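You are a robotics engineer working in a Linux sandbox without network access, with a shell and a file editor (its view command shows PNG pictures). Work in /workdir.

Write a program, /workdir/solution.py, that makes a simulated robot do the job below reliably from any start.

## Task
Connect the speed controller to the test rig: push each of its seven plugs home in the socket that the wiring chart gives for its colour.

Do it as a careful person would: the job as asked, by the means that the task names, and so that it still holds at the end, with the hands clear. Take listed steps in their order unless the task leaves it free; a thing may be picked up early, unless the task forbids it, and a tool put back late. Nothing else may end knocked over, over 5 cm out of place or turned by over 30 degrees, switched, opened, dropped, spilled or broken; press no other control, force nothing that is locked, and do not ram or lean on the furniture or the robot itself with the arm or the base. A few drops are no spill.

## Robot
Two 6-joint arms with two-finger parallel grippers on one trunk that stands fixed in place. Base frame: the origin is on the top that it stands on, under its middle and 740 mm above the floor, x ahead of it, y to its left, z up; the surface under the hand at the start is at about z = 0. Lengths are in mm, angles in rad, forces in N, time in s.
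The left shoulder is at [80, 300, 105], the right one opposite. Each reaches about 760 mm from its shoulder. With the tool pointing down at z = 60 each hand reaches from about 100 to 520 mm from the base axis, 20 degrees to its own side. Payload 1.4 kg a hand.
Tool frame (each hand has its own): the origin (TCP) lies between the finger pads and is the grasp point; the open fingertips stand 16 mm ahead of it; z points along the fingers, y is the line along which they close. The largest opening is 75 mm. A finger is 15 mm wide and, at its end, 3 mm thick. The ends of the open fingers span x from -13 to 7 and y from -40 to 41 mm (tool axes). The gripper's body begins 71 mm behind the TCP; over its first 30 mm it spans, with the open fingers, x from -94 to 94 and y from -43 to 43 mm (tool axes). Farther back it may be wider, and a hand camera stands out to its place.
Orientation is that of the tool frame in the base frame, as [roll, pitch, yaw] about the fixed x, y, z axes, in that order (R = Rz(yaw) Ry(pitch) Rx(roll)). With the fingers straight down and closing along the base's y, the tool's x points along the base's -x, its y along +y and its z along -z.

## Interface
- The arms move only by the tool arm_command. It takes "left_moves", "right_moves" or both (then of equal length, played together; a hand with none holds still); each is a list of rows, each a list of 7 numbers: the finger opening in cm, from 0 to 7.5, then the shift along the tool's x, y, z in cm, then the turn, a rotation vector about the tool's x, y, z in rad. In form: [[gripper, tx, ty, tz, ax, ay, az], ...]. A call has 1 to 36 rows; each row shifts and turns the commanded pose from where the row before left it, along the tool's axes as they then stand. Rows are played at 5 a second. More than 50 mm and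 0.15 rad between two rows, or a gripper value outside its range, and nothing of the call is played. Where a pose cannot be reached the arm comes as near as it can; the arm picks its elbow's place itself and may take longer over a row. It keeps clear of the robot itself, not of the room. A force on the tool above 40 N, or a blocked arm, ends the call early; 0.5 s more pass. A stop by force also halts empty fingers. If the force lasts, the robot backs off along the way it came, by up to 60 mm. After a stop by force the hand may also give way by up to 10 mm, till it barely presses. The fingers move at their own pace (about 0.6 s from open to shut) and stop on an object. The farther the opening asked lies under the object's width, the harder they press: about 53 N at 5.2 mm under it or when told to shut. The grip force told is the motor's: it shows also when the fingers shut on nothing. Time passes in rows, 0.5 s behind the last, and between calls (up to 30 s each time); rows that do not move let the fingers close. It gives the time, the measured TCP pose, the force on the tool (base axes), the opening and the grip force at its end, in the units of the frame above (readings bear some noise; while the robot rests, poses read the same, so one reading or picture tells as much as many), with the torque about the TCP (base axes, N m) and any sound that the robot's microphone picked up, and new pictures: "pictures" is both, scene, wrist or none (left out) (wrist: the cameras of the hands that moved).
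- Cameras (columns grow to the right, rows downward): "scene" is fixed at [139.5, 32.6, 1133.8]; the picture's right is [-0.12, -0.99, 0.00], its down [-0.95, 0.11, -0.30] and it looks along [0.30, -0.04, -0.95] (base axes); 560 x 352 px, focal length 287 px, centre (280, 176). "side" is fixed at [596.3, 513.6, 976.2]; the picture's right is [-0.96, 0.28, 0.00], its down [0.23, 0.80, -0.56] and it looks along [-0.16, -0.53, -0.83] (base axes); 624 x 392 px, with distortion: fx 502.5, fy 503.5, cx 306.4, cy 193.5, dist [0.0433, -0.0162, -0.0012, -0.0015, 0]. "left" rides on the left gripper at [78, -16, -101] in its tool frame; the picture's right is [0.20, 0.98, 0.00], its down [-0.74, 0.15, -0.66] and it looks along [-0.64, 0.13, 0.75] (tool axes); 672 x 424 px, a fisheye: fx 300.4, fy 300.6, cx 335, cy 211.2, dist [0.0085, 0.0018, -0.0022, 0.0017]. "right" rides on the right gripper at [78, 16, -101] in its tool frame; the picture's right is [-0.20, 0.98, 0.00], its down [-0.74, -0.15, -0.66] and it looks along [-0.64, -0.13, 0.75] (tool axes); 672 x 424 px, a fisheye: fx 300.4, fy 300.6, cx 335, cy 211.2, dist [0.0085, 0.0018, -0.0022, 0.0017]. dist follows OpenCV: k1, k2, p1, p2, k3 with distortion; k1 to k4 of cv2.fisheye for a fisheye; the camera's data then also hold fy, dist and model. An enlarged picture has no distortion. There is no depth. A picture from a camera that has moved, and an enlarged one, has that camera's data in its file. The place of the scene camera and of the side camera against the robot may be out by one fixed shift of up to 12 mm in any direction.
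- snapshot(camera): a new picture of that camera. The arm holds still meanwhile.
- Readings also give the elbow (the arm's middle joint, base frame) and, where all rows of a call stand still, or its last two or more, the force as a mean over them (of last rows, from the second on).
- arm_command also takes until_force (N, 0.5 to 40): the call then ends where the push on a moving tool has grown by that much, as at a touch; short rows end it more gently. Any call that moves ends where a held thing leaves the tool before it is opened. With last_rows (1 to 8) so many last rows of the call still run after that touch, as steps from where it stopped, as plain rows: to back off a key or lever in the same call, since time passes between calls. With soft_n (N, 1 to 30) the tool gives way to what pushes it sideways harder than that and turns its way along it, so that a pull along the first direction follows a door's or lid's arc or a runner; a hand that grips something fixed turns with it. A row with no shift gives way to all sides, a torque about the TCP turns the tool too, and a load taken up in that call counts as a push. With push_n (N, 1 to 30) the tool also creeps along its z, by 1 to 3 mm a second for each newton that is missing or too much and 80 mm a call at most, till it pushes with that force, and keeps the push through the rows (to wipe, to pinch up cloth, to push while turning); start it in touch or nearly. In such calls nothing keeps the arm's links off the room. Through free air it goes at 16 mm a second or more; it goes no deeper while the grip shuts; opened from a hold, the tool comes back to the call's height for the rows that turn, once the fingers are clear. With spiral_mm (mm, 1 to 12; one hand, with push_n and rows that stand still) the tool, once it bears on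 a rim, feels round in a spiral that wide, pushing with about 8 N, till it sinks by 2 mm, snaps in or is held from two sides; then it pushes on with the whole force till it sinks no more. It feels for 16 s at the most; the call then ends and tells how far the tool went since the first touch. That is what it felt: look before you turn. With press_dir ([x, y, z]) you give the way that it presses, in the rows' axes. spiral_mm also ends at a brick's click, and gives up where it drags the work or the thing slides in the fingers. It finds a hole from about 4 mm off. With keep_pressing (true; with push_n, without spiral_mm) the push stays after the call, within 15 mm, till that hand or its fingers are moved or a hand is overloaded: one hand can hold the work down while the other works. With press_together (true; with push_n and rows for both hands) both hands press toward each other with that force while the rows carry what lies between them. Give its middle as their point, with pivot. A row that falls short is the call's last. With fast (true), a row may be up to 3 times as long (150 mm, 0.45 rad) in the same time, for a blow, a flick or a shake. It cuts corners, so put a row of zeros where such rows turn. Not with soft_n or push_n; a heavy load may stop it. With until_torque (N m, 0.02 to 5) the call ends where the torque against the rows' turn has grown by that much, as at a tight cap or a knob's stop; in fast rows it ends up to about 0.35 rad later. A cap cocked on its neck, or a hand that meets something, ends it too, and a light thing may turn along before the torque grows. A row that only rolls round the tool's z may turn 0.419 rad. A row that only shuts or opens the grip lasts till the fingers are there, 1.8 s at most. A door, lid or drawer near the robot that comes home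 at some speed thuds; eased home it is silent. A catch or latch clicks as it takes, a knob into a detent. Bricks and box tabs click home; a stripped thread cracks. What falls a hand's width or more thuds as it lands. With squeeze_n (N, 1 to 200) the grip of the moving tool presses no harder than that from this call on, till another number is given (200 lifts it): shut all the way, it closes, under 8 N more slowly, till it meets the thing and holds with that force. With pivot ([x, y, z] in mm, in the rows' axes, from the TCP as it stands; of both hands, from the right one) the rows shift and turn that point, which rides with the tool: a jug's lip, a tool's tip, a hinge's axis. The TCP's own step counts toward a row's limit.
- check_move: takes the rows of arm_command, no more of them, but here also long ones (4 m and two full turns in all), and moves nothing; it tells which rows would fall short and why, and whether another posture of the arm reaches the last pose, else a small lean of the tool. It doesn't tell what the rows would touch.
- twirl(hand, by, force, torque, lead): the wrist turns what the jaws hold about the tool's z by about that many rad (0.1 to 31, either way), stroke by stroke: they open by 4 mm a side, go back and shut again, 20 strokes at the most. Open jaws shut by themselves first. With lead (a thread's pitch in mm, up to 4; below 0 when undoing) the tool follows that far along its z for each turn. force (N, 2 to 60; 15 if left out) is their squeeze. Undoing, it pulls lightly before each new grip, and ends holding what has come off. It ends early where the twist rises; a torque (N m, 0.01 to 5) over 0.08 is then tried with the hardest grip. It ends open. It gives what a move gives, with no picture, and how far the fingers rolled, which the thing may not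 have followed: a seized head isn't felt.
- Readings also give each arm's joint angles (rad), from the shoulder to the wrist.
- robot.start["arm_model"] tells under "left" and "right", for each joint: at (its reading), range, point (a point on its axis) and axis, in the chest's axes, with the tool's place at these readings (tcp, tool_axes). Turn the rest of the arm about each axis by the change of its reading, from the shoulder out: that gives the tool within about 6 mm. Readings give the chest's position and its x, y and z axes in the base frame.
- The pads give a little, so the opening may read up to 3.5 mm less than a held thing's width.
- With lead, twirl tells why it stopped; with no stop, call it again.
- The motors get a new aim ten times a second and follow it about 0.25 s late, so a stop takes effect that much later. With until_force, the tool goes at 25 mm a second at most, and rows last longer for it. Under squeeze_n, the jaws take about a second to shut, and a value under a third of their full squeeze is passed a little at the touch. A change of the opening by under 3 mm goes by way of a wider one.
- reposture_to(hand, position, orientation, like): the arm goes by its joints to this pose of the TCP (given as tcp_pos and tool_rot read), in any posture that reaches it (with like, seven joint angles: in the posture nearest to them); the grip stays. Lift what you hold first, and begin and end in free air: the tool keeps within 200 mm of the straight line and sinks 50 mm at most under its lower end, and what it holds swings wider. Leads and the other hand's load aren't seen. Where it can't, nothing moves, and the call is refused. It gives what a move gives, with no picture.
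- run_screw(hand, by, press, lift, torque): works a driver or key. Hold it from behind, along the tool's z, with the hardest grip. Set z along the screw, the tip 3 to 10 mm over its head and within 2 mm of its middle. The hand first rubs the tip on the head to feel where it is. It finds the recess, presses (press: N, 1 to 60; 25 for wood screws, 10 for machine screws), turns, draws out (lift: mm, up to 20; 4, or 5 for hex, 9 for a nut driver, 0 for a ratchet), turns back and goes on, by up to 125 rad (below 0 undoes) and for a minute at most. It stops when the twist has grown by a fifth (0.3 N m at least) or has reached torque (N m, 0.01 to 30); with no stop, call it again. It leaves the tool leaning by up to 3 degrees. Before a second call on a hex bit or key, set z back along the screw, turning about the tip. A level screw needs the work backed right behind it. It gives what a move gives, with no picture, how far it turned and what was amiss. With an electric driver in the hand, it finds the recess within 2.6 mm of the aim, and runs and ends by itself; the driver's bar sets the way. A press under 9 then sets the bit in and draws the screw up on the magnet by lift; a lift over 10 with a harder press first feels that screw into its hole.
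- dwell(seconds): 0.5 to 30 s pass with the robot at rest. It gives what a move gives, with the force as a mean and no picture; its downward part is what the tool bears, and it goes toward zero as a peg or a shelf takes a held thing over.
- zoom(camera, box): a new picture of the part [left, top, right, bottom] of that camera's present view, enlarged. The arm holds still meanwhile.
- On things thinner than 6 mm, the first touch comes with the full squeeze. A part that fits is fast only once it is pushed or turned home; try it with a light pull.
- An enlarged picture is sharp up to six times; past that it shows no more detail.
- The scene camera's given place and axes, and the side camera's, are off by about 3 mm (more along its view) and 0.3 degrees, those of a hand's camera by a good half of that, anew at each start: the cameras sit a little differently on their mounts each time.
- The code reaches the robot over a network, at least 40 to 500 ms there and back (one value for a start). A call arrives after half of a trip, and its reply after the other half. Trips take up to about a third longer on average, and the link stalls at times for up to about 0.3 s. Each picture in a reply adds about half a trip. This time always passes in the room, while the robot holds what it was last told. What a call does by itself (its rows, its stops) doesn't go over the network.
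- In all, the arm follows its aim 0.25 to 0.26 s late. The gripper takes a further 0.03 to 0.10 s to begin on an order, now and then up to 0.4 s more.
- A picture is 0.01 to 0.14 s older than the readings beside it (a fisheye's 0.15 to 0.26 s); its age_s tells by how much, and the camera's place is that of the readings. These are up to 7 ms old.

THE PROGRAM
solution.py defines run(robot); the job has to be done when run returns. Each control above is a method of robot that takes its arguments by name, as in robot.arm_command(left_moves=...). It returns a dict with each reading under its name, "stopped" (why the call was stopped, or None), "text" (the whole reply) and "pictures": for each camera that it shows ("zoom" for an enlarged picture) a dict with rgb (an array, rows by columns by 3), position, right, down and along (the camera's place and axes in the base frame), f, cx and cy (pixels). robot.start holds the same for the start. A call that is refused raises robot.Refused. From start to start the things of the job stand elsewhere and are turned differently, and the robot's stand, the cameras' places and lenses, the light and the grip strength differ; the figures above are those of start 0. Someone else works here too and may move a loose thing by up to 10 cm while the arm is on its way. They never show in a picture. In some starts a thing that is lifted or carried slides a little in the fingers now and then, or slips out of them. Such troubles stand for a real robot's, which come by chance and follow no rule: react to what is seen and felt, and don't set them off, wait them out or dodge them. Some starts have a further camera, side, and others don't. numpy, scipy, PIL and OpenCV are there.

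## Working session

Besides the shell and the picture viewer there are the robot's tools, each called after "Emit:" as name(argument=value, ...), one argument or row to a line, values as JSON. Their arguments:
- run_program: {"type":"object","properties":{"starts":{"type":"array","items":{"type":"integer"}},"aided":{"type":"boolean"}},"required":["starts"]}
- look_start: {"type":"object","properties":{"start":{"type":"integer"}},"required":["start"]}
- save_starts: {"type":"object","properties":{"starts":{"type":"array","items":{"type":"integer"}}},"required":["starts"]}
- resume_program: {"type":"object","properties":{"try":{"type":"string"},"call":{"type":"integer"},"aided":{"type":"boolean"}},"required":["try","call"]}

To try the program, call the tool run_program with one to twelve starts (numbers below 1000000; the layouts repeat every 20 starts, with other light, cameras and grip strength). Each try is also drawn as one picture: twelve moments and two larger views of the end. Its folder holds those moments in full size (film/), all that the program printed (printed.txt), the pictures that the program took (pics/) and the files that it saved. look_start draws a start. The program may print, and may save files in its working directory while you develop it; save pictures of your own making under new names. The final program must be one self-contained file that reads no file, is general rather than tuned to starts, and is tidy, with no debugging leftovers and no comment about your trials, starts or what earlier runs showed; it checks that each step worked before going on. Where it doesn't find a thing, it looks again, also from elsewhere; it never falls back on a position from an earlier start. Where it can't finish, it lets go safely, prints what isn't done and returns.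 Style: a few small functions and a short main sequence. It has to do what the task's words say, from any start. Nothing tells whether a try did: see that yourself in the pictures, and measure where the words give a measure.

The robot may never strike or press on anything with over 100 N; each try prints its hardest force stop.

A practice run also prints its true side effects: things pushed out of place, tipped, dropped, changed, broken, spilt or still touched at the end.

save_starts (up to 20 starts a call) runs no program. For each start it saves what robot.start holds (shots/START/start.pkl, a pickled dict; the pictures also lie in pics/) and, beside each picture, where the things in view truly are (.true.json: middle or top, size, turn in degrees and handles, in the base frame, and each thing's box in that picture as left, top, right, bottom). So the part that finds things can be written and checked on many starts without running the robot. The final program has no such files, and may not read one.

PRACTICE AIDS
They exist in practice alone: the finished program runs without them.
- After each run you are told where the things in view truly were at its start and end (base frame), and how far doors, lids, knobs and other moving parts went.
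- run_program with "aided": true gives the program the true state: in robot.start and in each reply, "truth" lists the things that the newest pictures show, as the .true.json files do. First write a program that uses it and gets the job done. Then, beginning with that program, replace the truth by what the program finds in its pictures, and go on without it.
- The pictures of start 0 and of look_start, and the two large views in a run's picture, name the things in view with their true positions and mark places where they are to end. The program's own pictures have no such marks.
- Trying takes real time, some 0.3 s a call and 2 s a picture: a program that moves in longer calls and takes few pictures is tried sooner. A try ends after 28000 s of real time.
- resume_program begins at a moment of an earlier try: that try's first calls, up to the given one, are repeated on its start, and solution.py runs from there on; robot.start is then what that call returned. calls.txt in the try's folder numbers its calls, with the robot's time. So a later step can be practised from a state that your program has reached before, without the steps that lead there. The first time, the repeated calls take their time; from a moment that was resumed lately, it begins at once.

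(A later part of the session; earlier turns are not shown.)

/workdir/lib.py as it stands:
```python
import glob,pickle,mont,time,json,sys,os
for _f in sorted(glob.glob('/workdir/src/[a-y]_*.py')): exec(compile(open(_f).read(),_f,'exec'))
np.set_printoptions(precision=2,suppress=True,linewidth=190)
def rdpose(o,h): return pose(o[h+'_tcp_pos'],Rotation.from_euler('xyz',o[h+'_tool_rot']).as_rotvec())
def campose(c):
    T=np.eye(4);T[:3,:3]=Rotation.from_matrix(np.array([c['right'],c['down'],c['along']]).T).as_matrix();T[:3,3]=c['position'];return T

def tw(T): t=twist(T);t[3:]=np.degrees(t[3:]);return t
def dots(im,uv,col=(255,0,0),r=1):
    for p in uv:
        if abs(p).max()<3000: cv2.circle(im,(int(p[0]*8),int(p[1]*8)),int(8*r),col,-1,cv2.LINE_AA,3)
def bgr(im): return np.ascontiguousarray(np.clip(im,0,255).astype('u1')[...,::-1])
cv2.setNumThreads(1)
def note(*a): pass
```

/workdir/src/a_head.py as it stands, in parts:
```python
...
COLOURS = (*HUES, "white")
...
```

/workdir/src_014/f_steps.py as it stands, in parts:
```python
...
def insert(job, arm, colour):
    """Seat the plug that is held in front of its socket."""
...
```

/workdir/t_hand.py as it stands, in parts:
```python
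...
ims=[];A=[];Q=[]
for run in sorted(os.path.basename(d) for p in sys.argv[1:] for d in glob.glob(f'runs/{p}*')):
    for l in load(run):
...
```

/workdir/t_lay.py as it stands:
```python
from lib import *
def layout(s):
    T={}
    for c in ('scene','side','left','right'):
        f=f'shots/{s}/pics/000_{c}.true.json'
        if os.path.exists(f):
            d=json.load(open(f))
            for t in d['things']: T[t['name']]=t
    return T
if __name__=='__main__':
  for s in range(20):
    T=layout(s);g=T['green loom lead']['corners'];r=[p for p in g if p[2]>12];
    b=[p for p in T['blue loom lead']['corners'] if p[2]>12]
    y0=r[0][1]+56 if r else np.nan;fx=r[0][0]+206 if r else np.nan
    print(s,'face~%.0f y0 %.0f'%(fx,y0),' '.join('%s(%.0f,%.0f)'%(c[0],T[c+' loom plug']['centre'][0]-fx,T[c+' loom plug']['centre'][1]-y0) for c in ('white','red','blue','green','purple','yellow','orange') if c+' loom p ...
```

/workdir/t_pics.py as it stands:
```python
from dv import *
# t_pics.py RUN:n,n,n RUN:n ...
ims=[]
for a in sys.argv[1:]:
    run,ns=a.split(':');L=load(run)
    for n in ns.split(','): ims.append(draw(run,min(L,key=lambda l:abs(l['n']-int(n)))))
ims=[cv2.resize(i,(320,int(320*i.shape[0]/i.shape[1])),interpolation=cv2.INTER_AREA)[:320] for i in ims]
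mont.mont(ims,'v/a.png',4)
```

View /workdir/v/a.png

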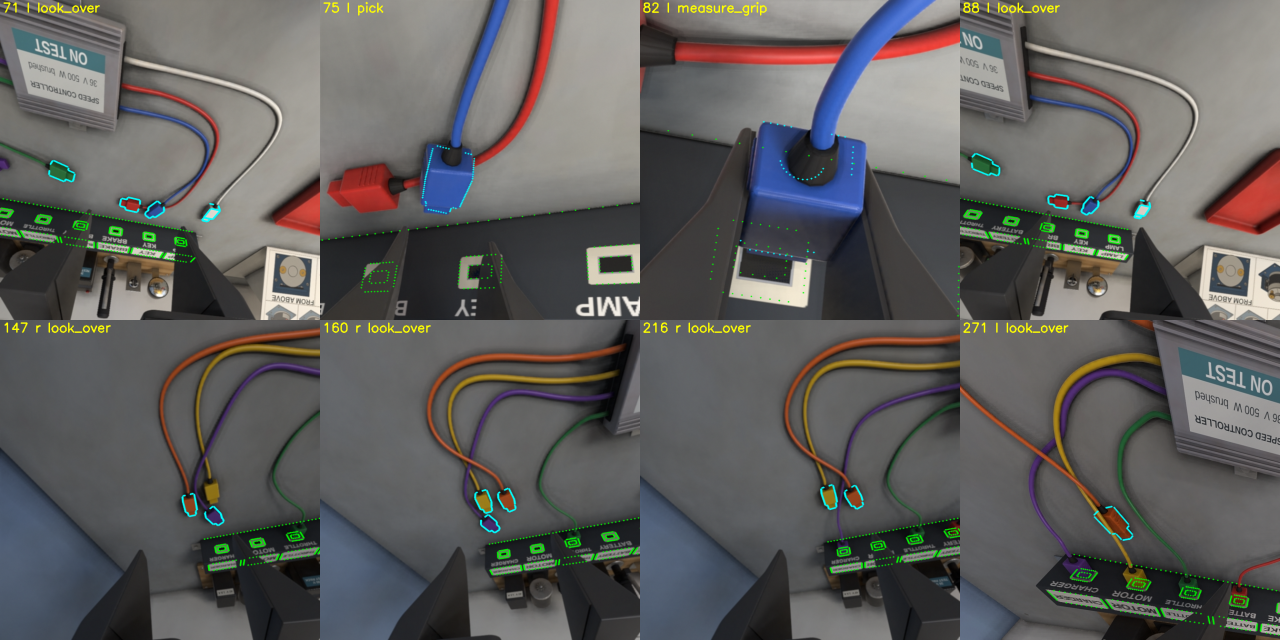

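```bash
cd /workdir && grep -E "see.*blue|truth|^==" runs/015_start4/notes.txt | sed "s/.*truth \(\[[0-9]*\]\).*('blue', \(.*\)/T \1 \2/" | cut -c1-70 | awk 'NR>28 && NR<62'; cp v/a.png v/b.png; python t_pics.py 015_start4:210,232,238,272,316,324,379,400
```

```text
    see [153] blue 0.67 [-58.1 160.9   7.9  -0.2 -21.2]
T [153] [-47, 135, 14], -113.0, 90, [4.0, 23.0]), ('red', [-43, 71, 8]
== white subject white left blockers []
    see [184] blue 0.59 [-58.4 154.4   8.3   0.  -15.3]
T [184] [-62, 127, 14], -113.0, 90, [4.0, 23.0]), ('red', [-56, 64, 8]
== red subject red left blockers []
    see [210] blue 0.74 [-57.8 158.2   8.   -0.1 -22.4]
T [210] [-62, 127, 14], -113.0, 90, [4.0, 23.0]), ('red', [-56, 64, 8]
== orange subject orange right blockers []
T [260] [-43, 15, 9], -129.0, 85, [-1.0, 18.0])]
T [272] [-43, 15, 9], -129.0, 85, [-1.0, 18.0])]
== orange subject orange left blockers []
T [275] [-53, 8, 9], -129.0, 85, [-1.0, 18.0])]
== blue subject blue left blockers []
T [315] [-53, 8, 9], -129.0, 86, [-1.0, 18.0])]
T [321] [-53, 8, 9], -129.0, 86, [-1.0, 18.0])]
T [323] [-53, 8, 9], -129.0, 86, [-1.0, 18.0])]
T [326] [-43, 15, 9], -129.0, 86, [-1.0, 18.0])]
T [328] [-43, 15, 9], -129.0, 86, [-1.0, 18.0])]
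T [331] [-53, 8, 9], -129.0, 86, [-1.0, 18.0])]
T [333] [-53, 8, 9], -129.0, 86, [-1.0, 18.0])]
T [336] [-43, 15, 9], -129.0, 86, [-1.0, 18.0])]
T [338] [-43, 15, 9], -129.0, 86, [-1.0, 18.0])]
T [341] [-53, 8, 9], -129.0, 86, [-1.0, 18.0])]
T [343] [-53, 8, 9], -129.0, 86, [-1.0, 18.0])]
T [346] [-43, 15, 9], -129.0, 86, [-1.0, 18.0])]
T [348] [-43, 15, 9], -129.0, 86, [-1.0, 18.0])]
T [351] [-53, 8, 9], -129.0, 86, [-1.0, 18.0])]
T [353] [-53, 8, 9], -129.0, 86, [-1.0, 18.0])]
T [356] [-43, 15, 9], -129.0, 86, [-1.0, 18.0])]
T [358] [-43, 15, 9], -129.0, 86, [-1.0, 18.0])]
T [361] [-53, 8, 9], -129.0, 86, [-1.0, 18.0])]
T [363] [-53, 8, 9], -129.0, 86, [-1.0, 18.0])]
```

View /workdir/v/a.png

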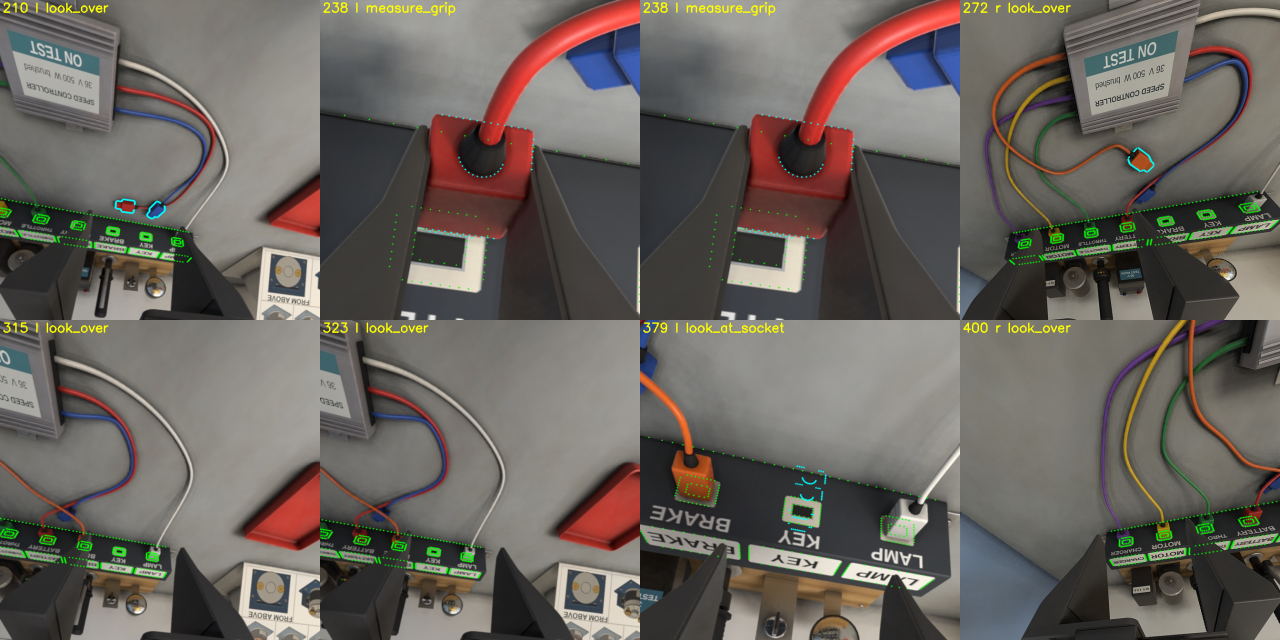

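```bash
cd /workdir && cat > t_moved.py <<'EOF'
from t_lay import *
for d in sorted(sum((glob.glob(f'runs/{p}*') for p in sys.argv[1:]),[])):
    n=int(d.split('start')[1])%20;T=layout(n)
    fx={5:390,9:440}.get(n,490);y0={2:70,7:70,8:70,6:-30,19:-30}.get(n,20)
    pos={}
    for c in COLOURS:
        t=T[c+' loom plug'];h=np.radians(t['yaw']+90);pos[c]=np.array([t['centre'][0]-fx-6*np.cos(h),t['centre'][1]-y0-6*np.sin(h)])
    cur=None;out=[];handled=set();step=0
    for l in open(d+'/notes.txt'):
        w=l.replace('[',' ').replace(']',' ').split()
        if not w: continue
        if w[0]=='==': cur=w[3];step+=1
        if w[0]=='closed': handled.add(cur)
        if w[0]=='plug':
            s=np.array(w[3 if w[1].isdigit() else 2:][:2],float)
            if np.linalg.norm(s)>12: out.append(f'{cur} in pick by {s}')
        if w[0]=='see':
            if not w[1].isdigit(): w.insert(1,'0')
            c=w[2];p=np.array(w[4:6],float)
            if c in handled: handled.discard(c)
            elif np.linalg.norm(p-pos[c])>18: out.append(f'{c} {pos[c].round()}->{p.round()} hd {w[8]} step {step} ({cur})')
            pos[c]=p
    if out: print(d[5:],'; '.join(out[:3]))
EOF
python t_moved.py 012 013 014 015
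```

```text
012_start24 yellow [ -90. -325.]->[-122. -309.] hd 9. step 7 (orange)
013_start39 red [-90. 218.]->[-59. 232.] hd -71.3 step 10 (white); red [-61. 234.]->[ -5. 184.] hd -104.4 step 20 (red)
014_start51 orange [ -58. -316.]->[ -89. -308.] hd -0.7 step 3 (yellow)
015_start0 orange [-111. -192.]->[ -82. -166.] hd 22.9 step 12 (orange)
```

```bash
cd /workdir && ls && cat build.sh && wc -l src/*.py && diff -r src src_014
```

```text
__pycache__
build.sh
dv.py
ed.py
exp1.py
exp2.py
fitgeo.py
fitplug.py
geo.pkl
kin.py
lib.py
mont.py
obs.pkl
pics
runs
shots
solution.py
src
src_013
src_014
start0
t1.py
t_bad.py
t_cal.py
t_chart.py
t_corr.py
t_det.py
t_elbow.py
t_elbow2.py
t_elbow3.py
t_h2.py
t_h3.py
t_hand.py
t_home.py
t_hue.py
t_lay.py
t_moved.py
t_notes.py
t_one.py
t_pics.py
t_plug.py
t_plug2.py
t_push.py
t_reach.py
t_rig.py
t_sc.py
t_spot.py
t_wall.py
t_white.py
v
vt.py
#!/bin/sh
# build.sh dev|drop|final
cd /workdir
case "$1" in
final) cat src/[a-y]_*.py | grep -v '# dev$' > solution.py;;
drop) cat src/[a-y]_*.py src/z_dev.py src/zz_drop.txt > solution.py;;
*) cat src/[a-y]_*.py src/z_dev.py > solution.py;;
esac
python -m pyflakes solution.py 2>/dev/null || python -m py_compile solution.py
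  107 src/a_head.py
  255 src/b_vision.py
  154 src/c_plugs.py
   65 src/c_read.py
   48 src/collect.py
  201 src/d_arm.py
  148 src/e_plan.py
  370 src/f_steps.py
   47 src/z_dev.py
 1395 total
diff -r src/a_head.py src_014/a_head.py
44c44
< ARM_REACH = (168.0, 530.0)  # from the shoulder: clear of its base, and not too stretched to push straight
---
> ARM_REACH = 530.0  # farther out, the arm is too stretched to push straight
diff -r src/d_arm.py src_014/d_arm.py
76c76
<         return (miss < 1 and ARM_REACH[0] < stretch < ARM_REACH[1] and joints[1] > LEAN_LIMIT
---
>         return (miss < 1 and stretch < ARM_REACH and joints[1] > LEAN_LIMIT
diff -r src/e_plan.py src_014/e_plan.py
28,29c28,29
<         near = sorted(self.arms, key=lambda arm: -arm.sign * seat[1, 3])
<         return [arm for arm in near if arm.reaches(seat @ GRIP, 0.35)] or near[:1]
---
>         arms = [arm for arm in self.arms if arm.reaches(seat @ GRIP, 0.35)]
>         return sorted(arms, key=lambda arm: -arm.sign * seat[1, 3])
diff -r src/z_dev.py src_014/z_dev.py
11c11
<     def __init__(s,robot): s.r=robot;s.start=robot.start;s.Refused=robot.Refused;s.n=0;s.t=0;s.truth=None
---
>     def __init__(s,robot): s.r=robot;s.start=robot.start;s.Refused=robot.Refused;s.n=0;s.t=0
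14c14
<             o=getattr(s.r,name)(**k);s.n+=1;s.t=o.get('time_s',s.t);s.truth=o.get('truth') or s.truth
---
>             o=getattr(s.r,name)(**k);s.n+=1;s.t=o.get('time_s',s.t)
Only in src: zz_drop.txt
```

```bash
cd /workdir && cat src/a_head.py src/b_vision.py src/c_plugs.py
```

```text
"""Plug the speed controller's seven leads into the test rig, as the wiring chart says.

Everything is measured with the hand cameras.  Lengths are mm, forces N, poses 4x4 matrices.
Bench frame: origin on the bench under the middle socket, x into the rig, y left, z up.
Plug frame: origin in the middle of the body, x toward the nose, y across its wide side.
"""
import contextlib
import functools
import itertools
import re

import cv2
import numpy as np
from scipy.spatial.transform import Rotation

# The rig: a row of framed sockets in its front face, and a label on top over each.
SOCKET_Y = 75.0 * np.arange(-3, 4)
SOCKET_Z = 38.0
FRAME_HALF, HOLE_HALF = (13.6, 11.15), (7.6, 4.6)
RIG_TOP, RIG_FOOT, RIG_HALF, RIG_DEPTH = 70.0, 1.3, 270.0, 45.0
LABEL_HALF, LABEL_X = 34.15, (4.9, 31.9)
CHART_GUESS = (250, 0, 330)  # on the wall behind the rig
CONTROLLER = np.array([-215.0, 0.0, 0.0])  # bolted down; the leads start here
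SIDE_WALL = -500.0

# A plug: body and nose as rounded boxes (middle, half sizes, edge radius).
BODY = (np.zeros(3), np.array([13.0, 10.5, 8.0]), 1.5)
NOSE = (np.array([18.0, 0.0, 0.0]), np.array([7.0, 7.25, 4.4]), 1.5)
RELIEF = (np.array([-17.0, 0.0, 0.0]), np.array([4.0, 3.5, 3.5]), 0.0)
BODY_FRONT, NOSE_TIP, SLEEVE_RADIUS = 13.0, 25.0, 4.5
HUES = {"red": 1.0, "orange": 20.0, "yellow": 46.0, "green": 133.0, "blue": 223.0, "purple": 269.0}
SATURATIONS = {"red": 0.76, "orange": 0.8, "yellow": 0.84, "green": 0.56, "blue": 0.68, "purple": 0.56}
COLOURS = (*HUES, "white")

# The hand, in the tool frame.  A finger's y counts outward from its pad.
FINGER = np.array([[7, 0, 16], [7, 2, 16], [-5, 0, 16], [-5, 2, 16], [7, 7, -17], [-27, 0, -7],
                   [-27, 6, -7], [7, 15, -35], [7, 23, -52], [7, 23, -68], [7, 0, -68],
                   [-49, 0, -30], [-49, 13, -30], [-90, 0, -50], [-90, 23, -52]], float)
FINGER_END = np.array([[x, y, 0] for x in (0, -12) for y in (-1, 1)]  # from the tip's corner
                      + [[x, y, -9] for x in (0, -20) for y in (-1, 2.2)], float)
PALM = np.array(list(itertools.product((-94, 12), (-43, 43), (-101, -61))), float)
JOINT_STIFFNESS = np.array([80.0, 80.0, 80.0, 10.0, 10.0, 10.0])  # N m / rad
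LEAN_LIMIT = -0.7  # rad; an upper arm that leans back farther swings its elbow into the side wall
ARM_REACH = (168.0, 530.0)  # from the shoulder: clear of its base, and not too stretched to push straight
JOINT_SLACK = np.array([3.0, 4.0, 3.0, 4.0, 4.0, 4.0]) * 1e-3  # rad that friction holds back

# Handling.
HOVER, CARRY_Z, TRAVEL_Z = 45.0, 62.0, 125.0
GAP_HELD = (18.5, 21.0)
HOME_GAP = 1.6  # a plug that stands out farther is not home
LEAD_ROOM = 40.0
MOST_STEPS = 30
SNAG_FORCE, PULL_FORCE, PUSH_FORCES = 10.0, 4.0, (15.0, 18.0, 21.0)


class Setback(Exception):
    """A step did not work out."""


# ---------------------------------------------------------------- poses

def pose(shift=(0, 0, 0), turn=(0, 0, 0)):
    out = np.eye(4)
    out[:3, :3] = Rotation.from_rotvec(np.array(turn, float)).as_matrix()
    out[:3, 3] = shift
    return out


def twist(matrix):
    """The shift and the rotation vector of a pose, as six numbers."""
    return np.r_[matrix[:3, 3], Rotation.from_matrix(matrix[:3, :3]).as_rotvec()]


def inv(matrix):
    return np.linalg.inv(matrix)


def adjoint(matrix):
    """Turns a small motion given in a frame into the same motion given in that frame's parent."""
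    turn = matrix[:3, :3]
    return np.block([[turn, np.cross(matrix[:3, 3], turn.T).T], [np.zeros((3, 3)), turn]])


def apply(matrix, points):
    return np.asarray(points, float) @ matrix[:3, :3].T + matrix[:3, 3]


def unit(vectors):
    return vectors / (np.linalg.norm(vectors, axis=-1, keepdims=True) + 1e-12)


def level(position, yaw=0.0):
    """A level frame at a position, turned by yaw degrees."""
    return pose(position, (0, 0, np.radians(yaw)))


def hand_pose(position, yaw, tilt, roll=0.0):
    """The tool pointing down, then tilted forward by tilt degrees toward the heading yaw."""
    return (level(position, yaw) @ pose(turn=(np.radians(roll), 0, 0))
            @ pose(turn=(0, np.pi - np.radians(tilt), 0)))


def heading(matrix):
    return np.degrees(np.arctan2(matrix[1, 0], matrix[0, 0]))


GRIP = hand_pose((-11, 0, 11.5), 0, 30)  # the tool in the plug frame

# ---------------------------------------------------------------- pictures and model fitting

def hand_parts(gap):
    """Point sets whose convex hulls cover the two fingers and the palm."""
    finger = FINGER + [0, gap / 2, 0]
    return [finger, finger * [1, -1, 1], PALM]


def paint(canvas, pixels, value):
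    """Fill the convex hull of some points of a picture."""
    cv2.fillConvexPoly(canvas, cv2.convexHull((8 * pixels).astype(np.int32)), value, shift=3)


def white_balanced(rgb):
    """The picture without the colour cast that its light, nearly grey parts show."""
    pixels = rgb[::4, ::4].reshape(-1, 3) + 1
    grey = pixels.mean(1, keepdims=True)
    plain = (np.abs(pixels / grey - 1).max(1) < 0.2) & (grey[:, 0] >= np.median(grey))
    return rgb / np.median((pixels / grey)[plain], axis=0) if plain.any() else rgb


class View:
    """An enlarged picture of a hand camera.  Its methods take poses in the camera's frame."""

    def __init__(self, picture, camera, mount, gap):
        self.camera = camera
        self.plugs = []  # dev
        self.rgb = white_balanced(cv2.GaussianBlur(np.asarray(picture["rgb"], np.float32), (0, 0), 0.7))
        self.grey = self.rgb.mean(axis=2)
        self.f = picture["f"]
        self.centre = np.array([picture["cx"], picture["cy"]]) - 0.5
        self.size = np.array(self.grey.shape[::-1])
        self.hand = np.zeros(self.grey.shape, np.float32)
        for part in hand_parts(gap):
            paint(self.hand, self.pixels(apply(inv(mount), part)), 1.0)
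        margin = 2 * int(self.f / 70) + 1
        self.hand = cv2.dilate(self.hand, np.ones((margin, margin)))

    def pixels(self, points):
        return self.centre + self.f * points[..., :2] / np.maximum(points[..., 2:], 5.0)

    def ray(self, pixel):
        return unit(np.r_[(np.asarray(pixel) - self.centre) / self.f, 1.0])

    def shows(self, points, border=3):
        """Which points lie inside the picture."""
        at = self.pixels(points)
        return (points[:, 2] > 20) & (at > border).all(1) & (at < self.size - border).all(1)

    def sample(self, field, pixels, outside=0.0):
        pixels = pixels.astype(np.float32)
        return cv2.remap(field, pixels[..., 0], pixels[..., 1], cv2.INTER_LINEAR,
                         borderValue=(outside,) * 3)

    def flatten(self, field, plane, width, height, scale):
        """A square-on picture of a patch round a plane's origin: its x right, its y down."""
        x, y = np.meshgrid(np.arange(-width / 2, width / 2, 1 / scale),
                           np.arange(-height / 2, height / 2, 1 / scale))
        return self.sample(field, self.pixels(apply(plane, np.dstack([x, y, 0 * x]))))

    def at_height(self, seen, height):
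        """The pose slid along the line of sight to this height over the bench."""
        sight = seen[:3, 3]
        return pose(sight * (height - self.camera[2, 3]) / (self.camera[2, :3] @ sight) - sight) @ seen

    def bench_grey(self):
        """How light the bench in front of the rig is."""
        bench = self.flatten(self.grey * (1 - self.hand), inv(self.camera) @ pose((-110, 0, 0)), 190, 800, 0.2)
        return np.percentile(bench[bench > 0] if bench.any() else self.grey, 60)


def match(view, field, guesses, patches, slack, px_per_mm=1.5):
    """Slide each guess across the picture by up to slack; return the best contrast and its pose.

    patches(pose) gives (corners, weight) in the thing's frame, in the order in which they cover
    each other: where the field should be high or low.
    """
    best = (-np.inf, guesses[0])
    distance = guesses[0][2, 3]
    scale = min(1.0, px_per_mm * distance / view.f)
    pad = int(slack * view.f / distance * scale) + 1
    small = cv2.resize(field, None, fx=scale, fy=scale, interpolation=cv2.INTER_AREA)
    padded = cv2.copyMakeBorder(small, pad, pad, pad, pad, cv2.BORDER_REPLICATE)
    for guess in guesses:
        points, weights = zip(*patches(guess))
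        placed = apply(guess, points)
        at = (view.pixels(placed) + 0.5) * scale - 0.5
        low = np.maximum(at.min((0, 1)), 0).astype(int)
        high = np.minimum(at.max((0, 1)) + 1, small.shape[::-1]).astype(int)
        template = np.zeros(np.maximum(high - low, 1)[::-1], np.float32)
        for corners, depths, weight in zip(at - low, placed[..., 2], weights):
            if depths.min() > 5:
                paint(template, corners, weight)
        lit, unlit = np.maximum(template, 0), np.maximum(-template, 0)
        if (high - low).min() < 4 or not lit.any() or not unlit.any():
            continue
        window = padded[low[1]:high[1] + 2 * pad, low[0]:high[0] + 2 * pad]
        scores = cv2.matchTemplate(window, lit / lit.sum() - unlit / unlit.sum(), cv2.TM_CCORR)
        _, score, _, place = cv2.minMaxLoc(scores)
        if score > best[0]:
            shift = (np.array(place) - pad) / scale * distance / view.f
            best = (score, pose((*shift, 0)) @ guess)
    return best


def find_edges(view, field, at, normals, reach, contrast):
    """Along each normal, how far off the field falls most steeply, and whether it clearly does.

    In a field of colours the first clear change counts, whichever way it goes.
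    """
    steps = np.arange(-np.ceil(reach) - 2, np.ceil(reach) + 2.1, 0.5)
    profile = view.sample(field, at[:, None] + steps[:, None] * normals[:, None])
    fall, steps = profile[:, :-4] - profile[:, 4:], steps[2:-2]
    if fall.ndim == 3:
        fall = np.linalg.norm(fall, axis=2)
        first = (fall > np.maximum(contrast, 0.25 * fall.max(1, keepdims=True))).argmax(1)
        fall *= steps < steps[first, None] + 6
    fall = np.maximum(fall, 0)
    peak = (fall * np.exp(-0.5 * (steps / (1.5 * reach)) ** 2)).argmax(1)
    top = fall[np.arange(len(at)), peak]
    crest = np.maximum(fall - 0.6 * top[:, None], 0) * (np.abs(steps - steps[peak, None]) <= 2.5)
    return (crest * steps).sum(1) / (crest.sum(1) + 1e-9), top > contrast


def fit_edges(view, field, guess, outline, hidden, spread, reaches, contrast, blur_px=0.0):
    """Refine a pose until the thing's outline lies on falling edges of the field.

    outline(pose) gives points with their tangents and outward directions, spread the guess's
    uncertainty in the thing's frame, reaches the search widths in mm, coarse to fine.
    Returns the pose, the share of the outline that was found, and the information matrix.
    """
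    found, share, prior = guess, 0.0, np.diag(1 / np.square(spread))
    information = np.zeros((6, 6))
    for reach in reaches:
        local, tangents, outward = outline(found)
        points, turn = apply(found, local), found[:3, :3]
        keep = view.shows(points) & (view.sample(hidden, view.pixels(points)[None])[0] == 0)
        if keep.sum() < 12:
            return guess, 0.0, information
        local, points, tangents, outward = local[keep], points[keep], tangents[keep], outward[keep]
        at = view.pixels(points)
        normals = unit((view.pixels(points + 0.1 * tangents @ turn.T) - at)[:, ::-1] * [1, -1])
        outside = view.pixels(points + 0.1 * outward @ turn.T) - at
        normals *= np.sign((outside * normals).sum(1, keepdims=True))
        reach_px = max(2.0, reach * view.f / np.median(points[:, 2]))
        offsets, clear = find_edges(view, field, at, normals, reach_px, contrast)
        depth = points[:, 2:]
        by_shift = view.f / depth * np.c_[normals, -(normals * points[:, :2] / depth).sum(1)] @ turn
        jacobian = np.c_[by_shift, np.cross(local, by_shift)]
        drift, step = twist(inv(guess) @ found), np.zeros(6)
        for width in reach_px * np.array([1.0, 0.5, 0.3, 0.2, 0.2]):
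            weights = clear / (1 + ((offsets - jacobian @ step) / width) ** 2) ** 2
            weights /= (0.6 + width) ** 2 * 2
            information = jacobian.T @ (weights[:, None] * jacobian)
            step = np.linalg.solve(information + prior, jacobian.T @ (weights * offsets) - prior @ drift)
        share = np.mean(clear & (np.abs(offsets - jacobian @ step) < 0.4 * reach_px + blur_px))
        found = found @ pose(step[:3], step[3:])
    return found, share, information


# ---------------------------------------------------------------- the rig

def rectangle(middle, first, second):
    """Corners, in order, of a rectangle with the given half sides."""
    return np.array(middle, float) + np.array([[-1, -1], [1, -1], [1, 1], [-1, 1]]) @ [first, second]


def rig_model(taken):
    """The rig's light and dark patches and its light-to-dark edges, without taken sockets."""
    patches, edges = [], []

    def border(corners, sign, count):
        for start, end in zip(corners, np.roll(corners, -1, 0)):
            outward = sign * unit((start + end) / 2 - corners.mean(0))
            edges.extend((start + t * (end - start), unit(end - start), outward)
                         for t in np.linspace(0.15, 0.85, count))

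    for index, y in enumerate(SOCKET_Y):
        label = rectangle((np.mean(LABEL_X), y, RIG_TOP), (np.ptp(LABEL_X) / 2, 0, 0), (0, LABEL_HALF, 0))
        patches += [(rectangle((0, y, 30), (0, 37.5, 0), (0, 0, 24)), -0.25), (label, 0.3)]
        border(label, 1, 8)
        edges += [((0, y + dy, RIG_FOOT), (0, 1, 0), (0, 0, 1)) for dy in np.linspace(-33, 33, 10)]
        if index not in taken:
            for (wide, high), sign in ((FRAME_HALF, 1), (HOLE_HALF, -1)):
                corners = rectangle((0, y, SOCKET_Z), (0, wide, 0), (0, 0, high))
                patches.append((corners, 1.0 * sign))
                border(corners, sign, 8 if sign > 0 else 4)
    return patches, np.array(edges, float).transpose(1, 0, 2)


def fit_rig(view, guess, taken=(), slack=25.0, hidden=None):
    """The bench frame as a camera sees it, the share of the rig found, and the information."""
    patches, (points, tangents, outward) = rig_model(taken)
    hidden = view.hand if hidden is None else np.maximum(view.hand, hidden)
    sockets = apply(guess, [(0, y, SOCKET_Z) for y in SOCKET_Y])
    middle = view.ray(view.size / 2)
    pivot = pose((0, SOCKET_Y[np.argmax(unit(sockets) @ middle)], SOCKET_Z))
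    points = points - pivot[:3, 3]
    found = guess @ pivot
    if slack:
        dark, light = np.percentile(view.grey[hidden == 0], (10, 99))
        field = np.clip(2.5 * (view.grey - dark) / (light - dark) - 1, -1, 1) * (1 - hidden)
        guesses = [found @ pose(found[2, :3] * dz, found[2, :3] * np.radians(turn))
                   for dz in (0, -10, 10) for turn in (0, -2, 2, -4, 4)]
        patches = [(corners - pivot[:3, 3], weight) for corners, weight in patches]
        found = match(view, field.astype(np.float32), guesses, lambda _: patches, slack, 0.8)[1]

    spread = (10, 10, 10, 0.05, 0.05, 0.05) if slack else (4, 4, 4, 0.012, 0.012, 0.012)
    found, share, information = fit_edges(view, view.grey, found, lambda _: (points, tangents, outward),
                                          hidden, spread, (5, 4, 3, 2, 1.2, 0.8, 0.8), 10.0)
    carry = adjoint(inv(pivot))
    return found @ inv(pivot), share, carry.T @ information @ carry


def socket_rings(view):
    """Rays to all light rings with a dark hole of a socket's proportions."""
    rays = []
    for limit in np.linspace(0.35, 0.7, 4) * np.percentile(view.grey, 99):
        contours, tree = cv2.findContours((view.grey > limit).astype(np.uint8), cv2.RETR_CCOMP,
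                                          cv2.CHAIN_APPROX_NONE)
        for contour, (_, _, child, parent) in zip(contours, tree[0] if contours else ()):
            area = cv2.contourArea(contour)
            if parent >= 0 or child < 0 or area < 60 or tree[0][child][0] >= 0:
                continue
            solid = area > 0.88 * cv2.contourArea(cv2.convexHull(contour))
            ray = view.ray(contour[:, 0].mean(0))
            if (solid and 0.1 < cv2.contourArea(contours[child]) / area < 0.5
                    and all(np.linalg.norm(ray - other) > 0.01 for other in rays)):
                rays.append(ray)
    return np.array(rays).reshape(-1, 3)


def search_rig(view, up):
    """Fit the rig with no guess but the way up, from a picture of the whole socket row."""
    rays, tried, fits = socket_rings(view), [], [(None, 0.0, None)]
    for half, pair, middle in itertools.product((3, 2), itertools.combinations(rays, 2), rays):
        ranges = np.linalg.lstsq(np.transpose(pair), middle, rcond=None)[0]
        if ranges.min() < 0.2:
            continue
        ends = ranges[:, None] * pair
        ends *= np.ptp(SOCKET_Y[:2 * half + 1]) / np.linalg.norm(ends[1] - ends[0])
        left = unit(ends[1] - ends[0])
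        left *= np.sign(np.cross(left, up) @ middle)
        ahead = unit(np.cross(left, up))
        row = np.vstack([np.c_[ahead, left, np.cross(ahead, left), ends.mean(0)], (0, 0, 0, 1)])
        for y in SOCKET_Y[half:-half]:
            guess = row @ pose((0, -y, -SOCKET_Z))
            sockets = unit(apply(guess, [(0, y, SOCKET_Z) for y in SOCKET_Y]))
            hits = (np.linalg.norm(sockets[:, None] - rays, axis=2).min(1) < 0.01).sum()
            if hits >= 4 and all(np.linalg.norm(guess[:3, 3] - old) > 30 for old in tried):
                tried.append(guess[:3, 3])
                fits.append(fit_rig(view, guess))
    return max(fits, key=lambda fit: fit[1])



# ---------------------------------------------------------------- the plugs

def box_corners(middle, half):
    return np.array(middle, float) + np.array(list(itertools.product((-1, 1), repeat=3))) * half


def colour_fields(view, colour):
    """How much each pixel looks like a plug of this colour (0 to 1), and a field for its edges."""
    hue, saturation, value = cv2.split(cv2.cvtColor(view.rgb, cv2.COLOR_RGB2HSV))
    vivid = saturation * value / (value + 20)
    if colour == "white":
        light = view.grey / view.bench_grey()
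        return np.clip((light - 0.9) / 0.45, 0, 1.3) * np.clip((0.35 - vivid) / 0.15, 0, 1), light
    away = {name: 180 - np.abs(180 - np.abs(hue - own)) for name, own in HUES.items()}
    other = np.minimum.reduce([np.full_like(hue, 40)] + [away[name] for name in HUES if name != colour])
    own = np.clip((other - away[colour]) / 8 + 0.5, 0, 1)
    likeness = own * np.clip(2 * vivid / SATURATIONS[colour] - 0.7, 0, 1)
    return likeness, vivid * np.minimum(3 * own * np.clip((vivid - 0.15) / 0.35, 0, 1), 1)


def plug_patches(colour, up, tail_weight=1.0):
    """Where a plug shows its colour and where not.  Only its top tells a white one from the bench."""
    halo = [(box_corners(middle, half + 3.5), -1.0) for middle, half, _ in (BODY, NOSE)]
    tail = [(box_corners((-17, 0, 0), (3, 2.3, 2.3)), -3 * tail_weight),
            (box_corners((-26, 0, 0), (3, 1.3, 1.3)), 2 * tail_weight)]
    nose, body = ([(box_corners(middle, half - 0.5), float(colour != "white")),
                   (box_corners(middle + up * (half - 0.5), (half - 0.5) * (1 - up)), 1.0)]
                  for middle, half, _ in (NOSE, BODY))
    from_behind, from_ahead = halo + nose + body + tail, halo + tail[::-1] + nose + body
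    return lambda seen: from_behind if inv(seen)[0, 3] < -BODY_FRONT else from_ahead


def plug_outline(seen, colour, up):
    """Points, tangents and outward directions round a plug, or round the top of a white one."""
    eye, rows = inv(seen)[:3, 3], []
    for (middle, half, radius), axis in itertools.product((BODY, NOSE), range(3)):
        along, reach = np.eye(3)[axis], half[axis] - radius - 0.5
        for first, second in itertools.product((-1, 1), repeat=2):
            side = first * np.roll(along, 1) + second * np.roll(along, 2)
            edge = middle + side * (half - radius)
            faces_seen, on_top = ((eye - edge) * side > 0).sum(), colour == "white" and side @ up > 0
            if faces_seen == 1 and (colour != "white" or on_top or side[0] < 0):
                bulge = unit(np.cross(along, eye - edge))
                outward = bulge = bulge * np.sign(bulge @ side)
            elif faces_seen == 2 and on_top:
                bulge, outward = unit(side - 0.5 * up), unit(side - 2 * up)
            else:
                continue
            rows += [(edge + radius * bulge + t * along, along, outward, bulge)
                     for t in np.linspace(-reach, reach, int(1.5 * reach) + 1)]
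    points, tangents, outward, bulge = np.array(rows).transpose(1, 0, 2)
    sight, clear = points + 0.9 * bulge - eye, np.ones(len(points), bool)
    for middle, half, _ in (BODY, NOSE, RELIEF):
        near, far = np.sort([(middle - half - eye) / sight, (middle + half - eye) / sight], axis=0)
        clear &= (near.max(1) > far.min(1)) | (near.max(1) > 1) & (colour == "white")
    return points[clear], tangents[clear], outward[clear]


def fit_plug(view, colour, fields, guesses, constrain, spread, hidden):
    """Fit a plug near the best of the guesses, all with the same side up: its pose and a score.

    Poses are in the camera's frame; constrain(pose) puts a rough match where the plug can be.
    """
    up = np.eye(3)[np.argmax(np.abs((view.camera @ guesses[0])[2, :3]))]
    patches, likeness = plug_patches(colour, up), fields[0] * (1 - hidden)
    guess = constrain(match(view, likeness, guesses, patches, 12)[1])
    spine = np.outer([1, -1], np.arange(14, 23))[..., None] * (1, 0, 0) + 3 * up
    nose, tail = view.sample(view.rgb.max(axis=2) + 255 * hidden, view.pixels(apply(guess, spine)), 255).min(1)
    reversed_guesses = [other for other in guesses if other[:3, 0] @ guess[:3, 0] < -0.8]
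    if nose < 0.6 * tail and reversed_guesses:  # the black sleeve belongs at the tail
        guess = constrain(match(view, likeness, reversed_guesses, patches, 12)[1])
    found, share, _ = fit_edges(view, fields[1], guess, lambda at: plug_outline(at, colour, up),
                                hidden, spread, (3, 2.5, 2, 1.5, 1, 0.7, 0.7), 0.06, 0.7)
    return found, share * match(view, likeness, [found], plug_patches(colour, up, 0), 0)[0]


def plug_on_bench(view, colour, least):
    """Where a picture shows this plug lying, in the bench frame, or None if no fit has the least score."""
    fields, seen = colour_fields(view, colour), inv(view.camera)
    above = view.flatten(fields[0] * (1 - view.hand), seen @ pose((-200, 0, 12)), 400, 1120, 0.5)
    blobs = cv2.blur(above, (9, 9)) - cv2.blur(cv2.morphologyEx(above, cv2.MORPH_OPEN, np.ones((18, 18))), (9, 9))
    best = (least, None)
    for _ in range(5):
        _, strength, _, peak = cv2.minMaxLoc(blobs)
        cv2.circle(blobs, peak, 12, 0, -1)
        for roll, height in ((0, BODY[1][2]), (np.pi / 2, BODY[1][1])):
            if strength < 0.25 or best[0] > 0.7:
                break
            spot = (2 * peak[0] - 400, 2 * peak[1] - 560, height)
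            guesses = [seen @ level(spot, yaw) @ pose(turn=(roll, 0, 0)) for yaw in range(0, 360, 12)]
            upright = np.abs((view.camera @ guesses[0])[2, :3])
            found, score = fit_plug(view, colour, fields, guesses, lambda at: view.at_height(at, height),
                                    np.r_[4 - 3 * upright, 0.02 + 0.15 * upright], view.hand)
            score *= 0.85 if roll else 1.0
            if score > best[0] and view.shows(apply(found, box_corners((6, 0, 0), (19, 10, 8)))).all():
                best = (score, view.camera @ found)
    view.score = round(best[0], 2)  # dev
    if best[1] is not None: view.plugs.append((colour, seen @ best[1], False))  # dev
    return best[1]


def rear_outline(seen, front):
    """A plug's edges that fingers don't hide, up to x = front, and the rim of its black sleeve."""
    points, tangents, outward = plug_outline(seen, None, None)
    free = (np.abs(tangents[:, 1]) > 0.5) | (points[:, 0] < 0) & (tangents[:, 2] > 0.5) & (points[:, 2] < 1)
    free &= points[:, 0] < front
    rim = np.array([(0, np.sin(a), np.cos(a)) for a in np.linspace(-1.3, 1.3, 14)])
    return (np.vstack([points[free], SLEEVE_RADIUS * rim - (BODY_FRONT, 0, 0)]),
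            np.vstack([tangents[free], np.cross(rim, (1, 0, 0))]), np.vstack([outward[free], rim]))


def plug_from_behind(view, guess, constrain, spread, front):
    """Fit a plug of any colour by its rear face and sleeve: its pose in the camera's frame, or None."""
    circle = np.array([(0, np.sin(a), np.cos(a)) for a in np.arange(8) * np.pi / 4])
    patches = [(box_corners((-BODY_FRONT, 0, 0), (0, 9.5, 7)), 1.0),
               ((SLEEVE_RADIUS - 0.3) * circle - (BODY_FRONT, 0, 0), -1.0),
               (box_corners((-27, 0, -1), (6, 4, 3.5)), 0.0)]
    light = np.log(view.rgb + 25)
    contrast, rough = match(view, light.max(axis=2), [guess], lambda _: patches, 8, 4)
    smooth = cv2.GaussianBlur(light, (0, 0), 0.14 * view.f / guess[2, 3])
    found, share, _ = fit_edges(view, smooth, constrain(rough, smooth), lambda seen: rear_outline(seen, front),
                                0 * view.hand, spread, (2, 1.5, 1.5, 1, 0.8, 0.8), 0.03)
    view.score = '%.2f/%.2f' % (contrast, share); view.plugs.append(('', found, True))  # dev
    return found if contrast > 0.2 and share > 0.5 else None


def tipped(view, field, seen):
    """The pose tipped about the rear face, so that the top face ends where it is seen to end."""
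    hinge, rim = pose((-BODY_FRONT, 0, 0)), np.linspace((12, -5, 8), (12, 5, 8), 9)
    poses = [seen @ hinge @ pose(turn=(0, pitch, 0)) @ inv(hinge) for pitch in np.arange(0.25, -0.4, -0.01)]
    profile = view.sample(field, np.array([view.pixels(apply(at, rim)) for at in poses]))
    change = np.median(np.linalg.norm(profile[2:] - profile[:-2], axis=2), axis=1)
    return poses[(change > 0.16).argmax() + 2] if change.max() > 0.16 else seen


def plug_in_hand(view, mount, guess):
    """A held plug's pose in the tool frame, or None.  Its lead's pull may have tipped it."""
    def between_fingers(seen, field):
        return tipped(view, field, inv(mount) @ pose((0, -(mount @ seen)[1, 3], 0)) @ mount @ seen)

    found = plug_from_behind(view, inv(mount) @ guess, between_fingers, (2, 0.7, 2, 0.02, 0.1, 0.01), NOSE_TIP + 1)
    return None if found is None else mount @ found


def plug_in_socket(view, seat):
    """The pose of a plug that is in this socket, home or not, or None."""
    for out in (0, 8):
        found = plug_from_behind(view, inv(view.camera) @ pose((-out, 0, 0)) @ seat,
                                 lambda seen, _: view.at_height(seen, SOCKET_Z), (4, 2, 0.3, 0.01, 0.01, 0.06), 0)
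        if found is not None and abs((view.camera @ found)[1, 3] - seat[1, 3]) < 6:
            return view.camera @ found
    return None
```

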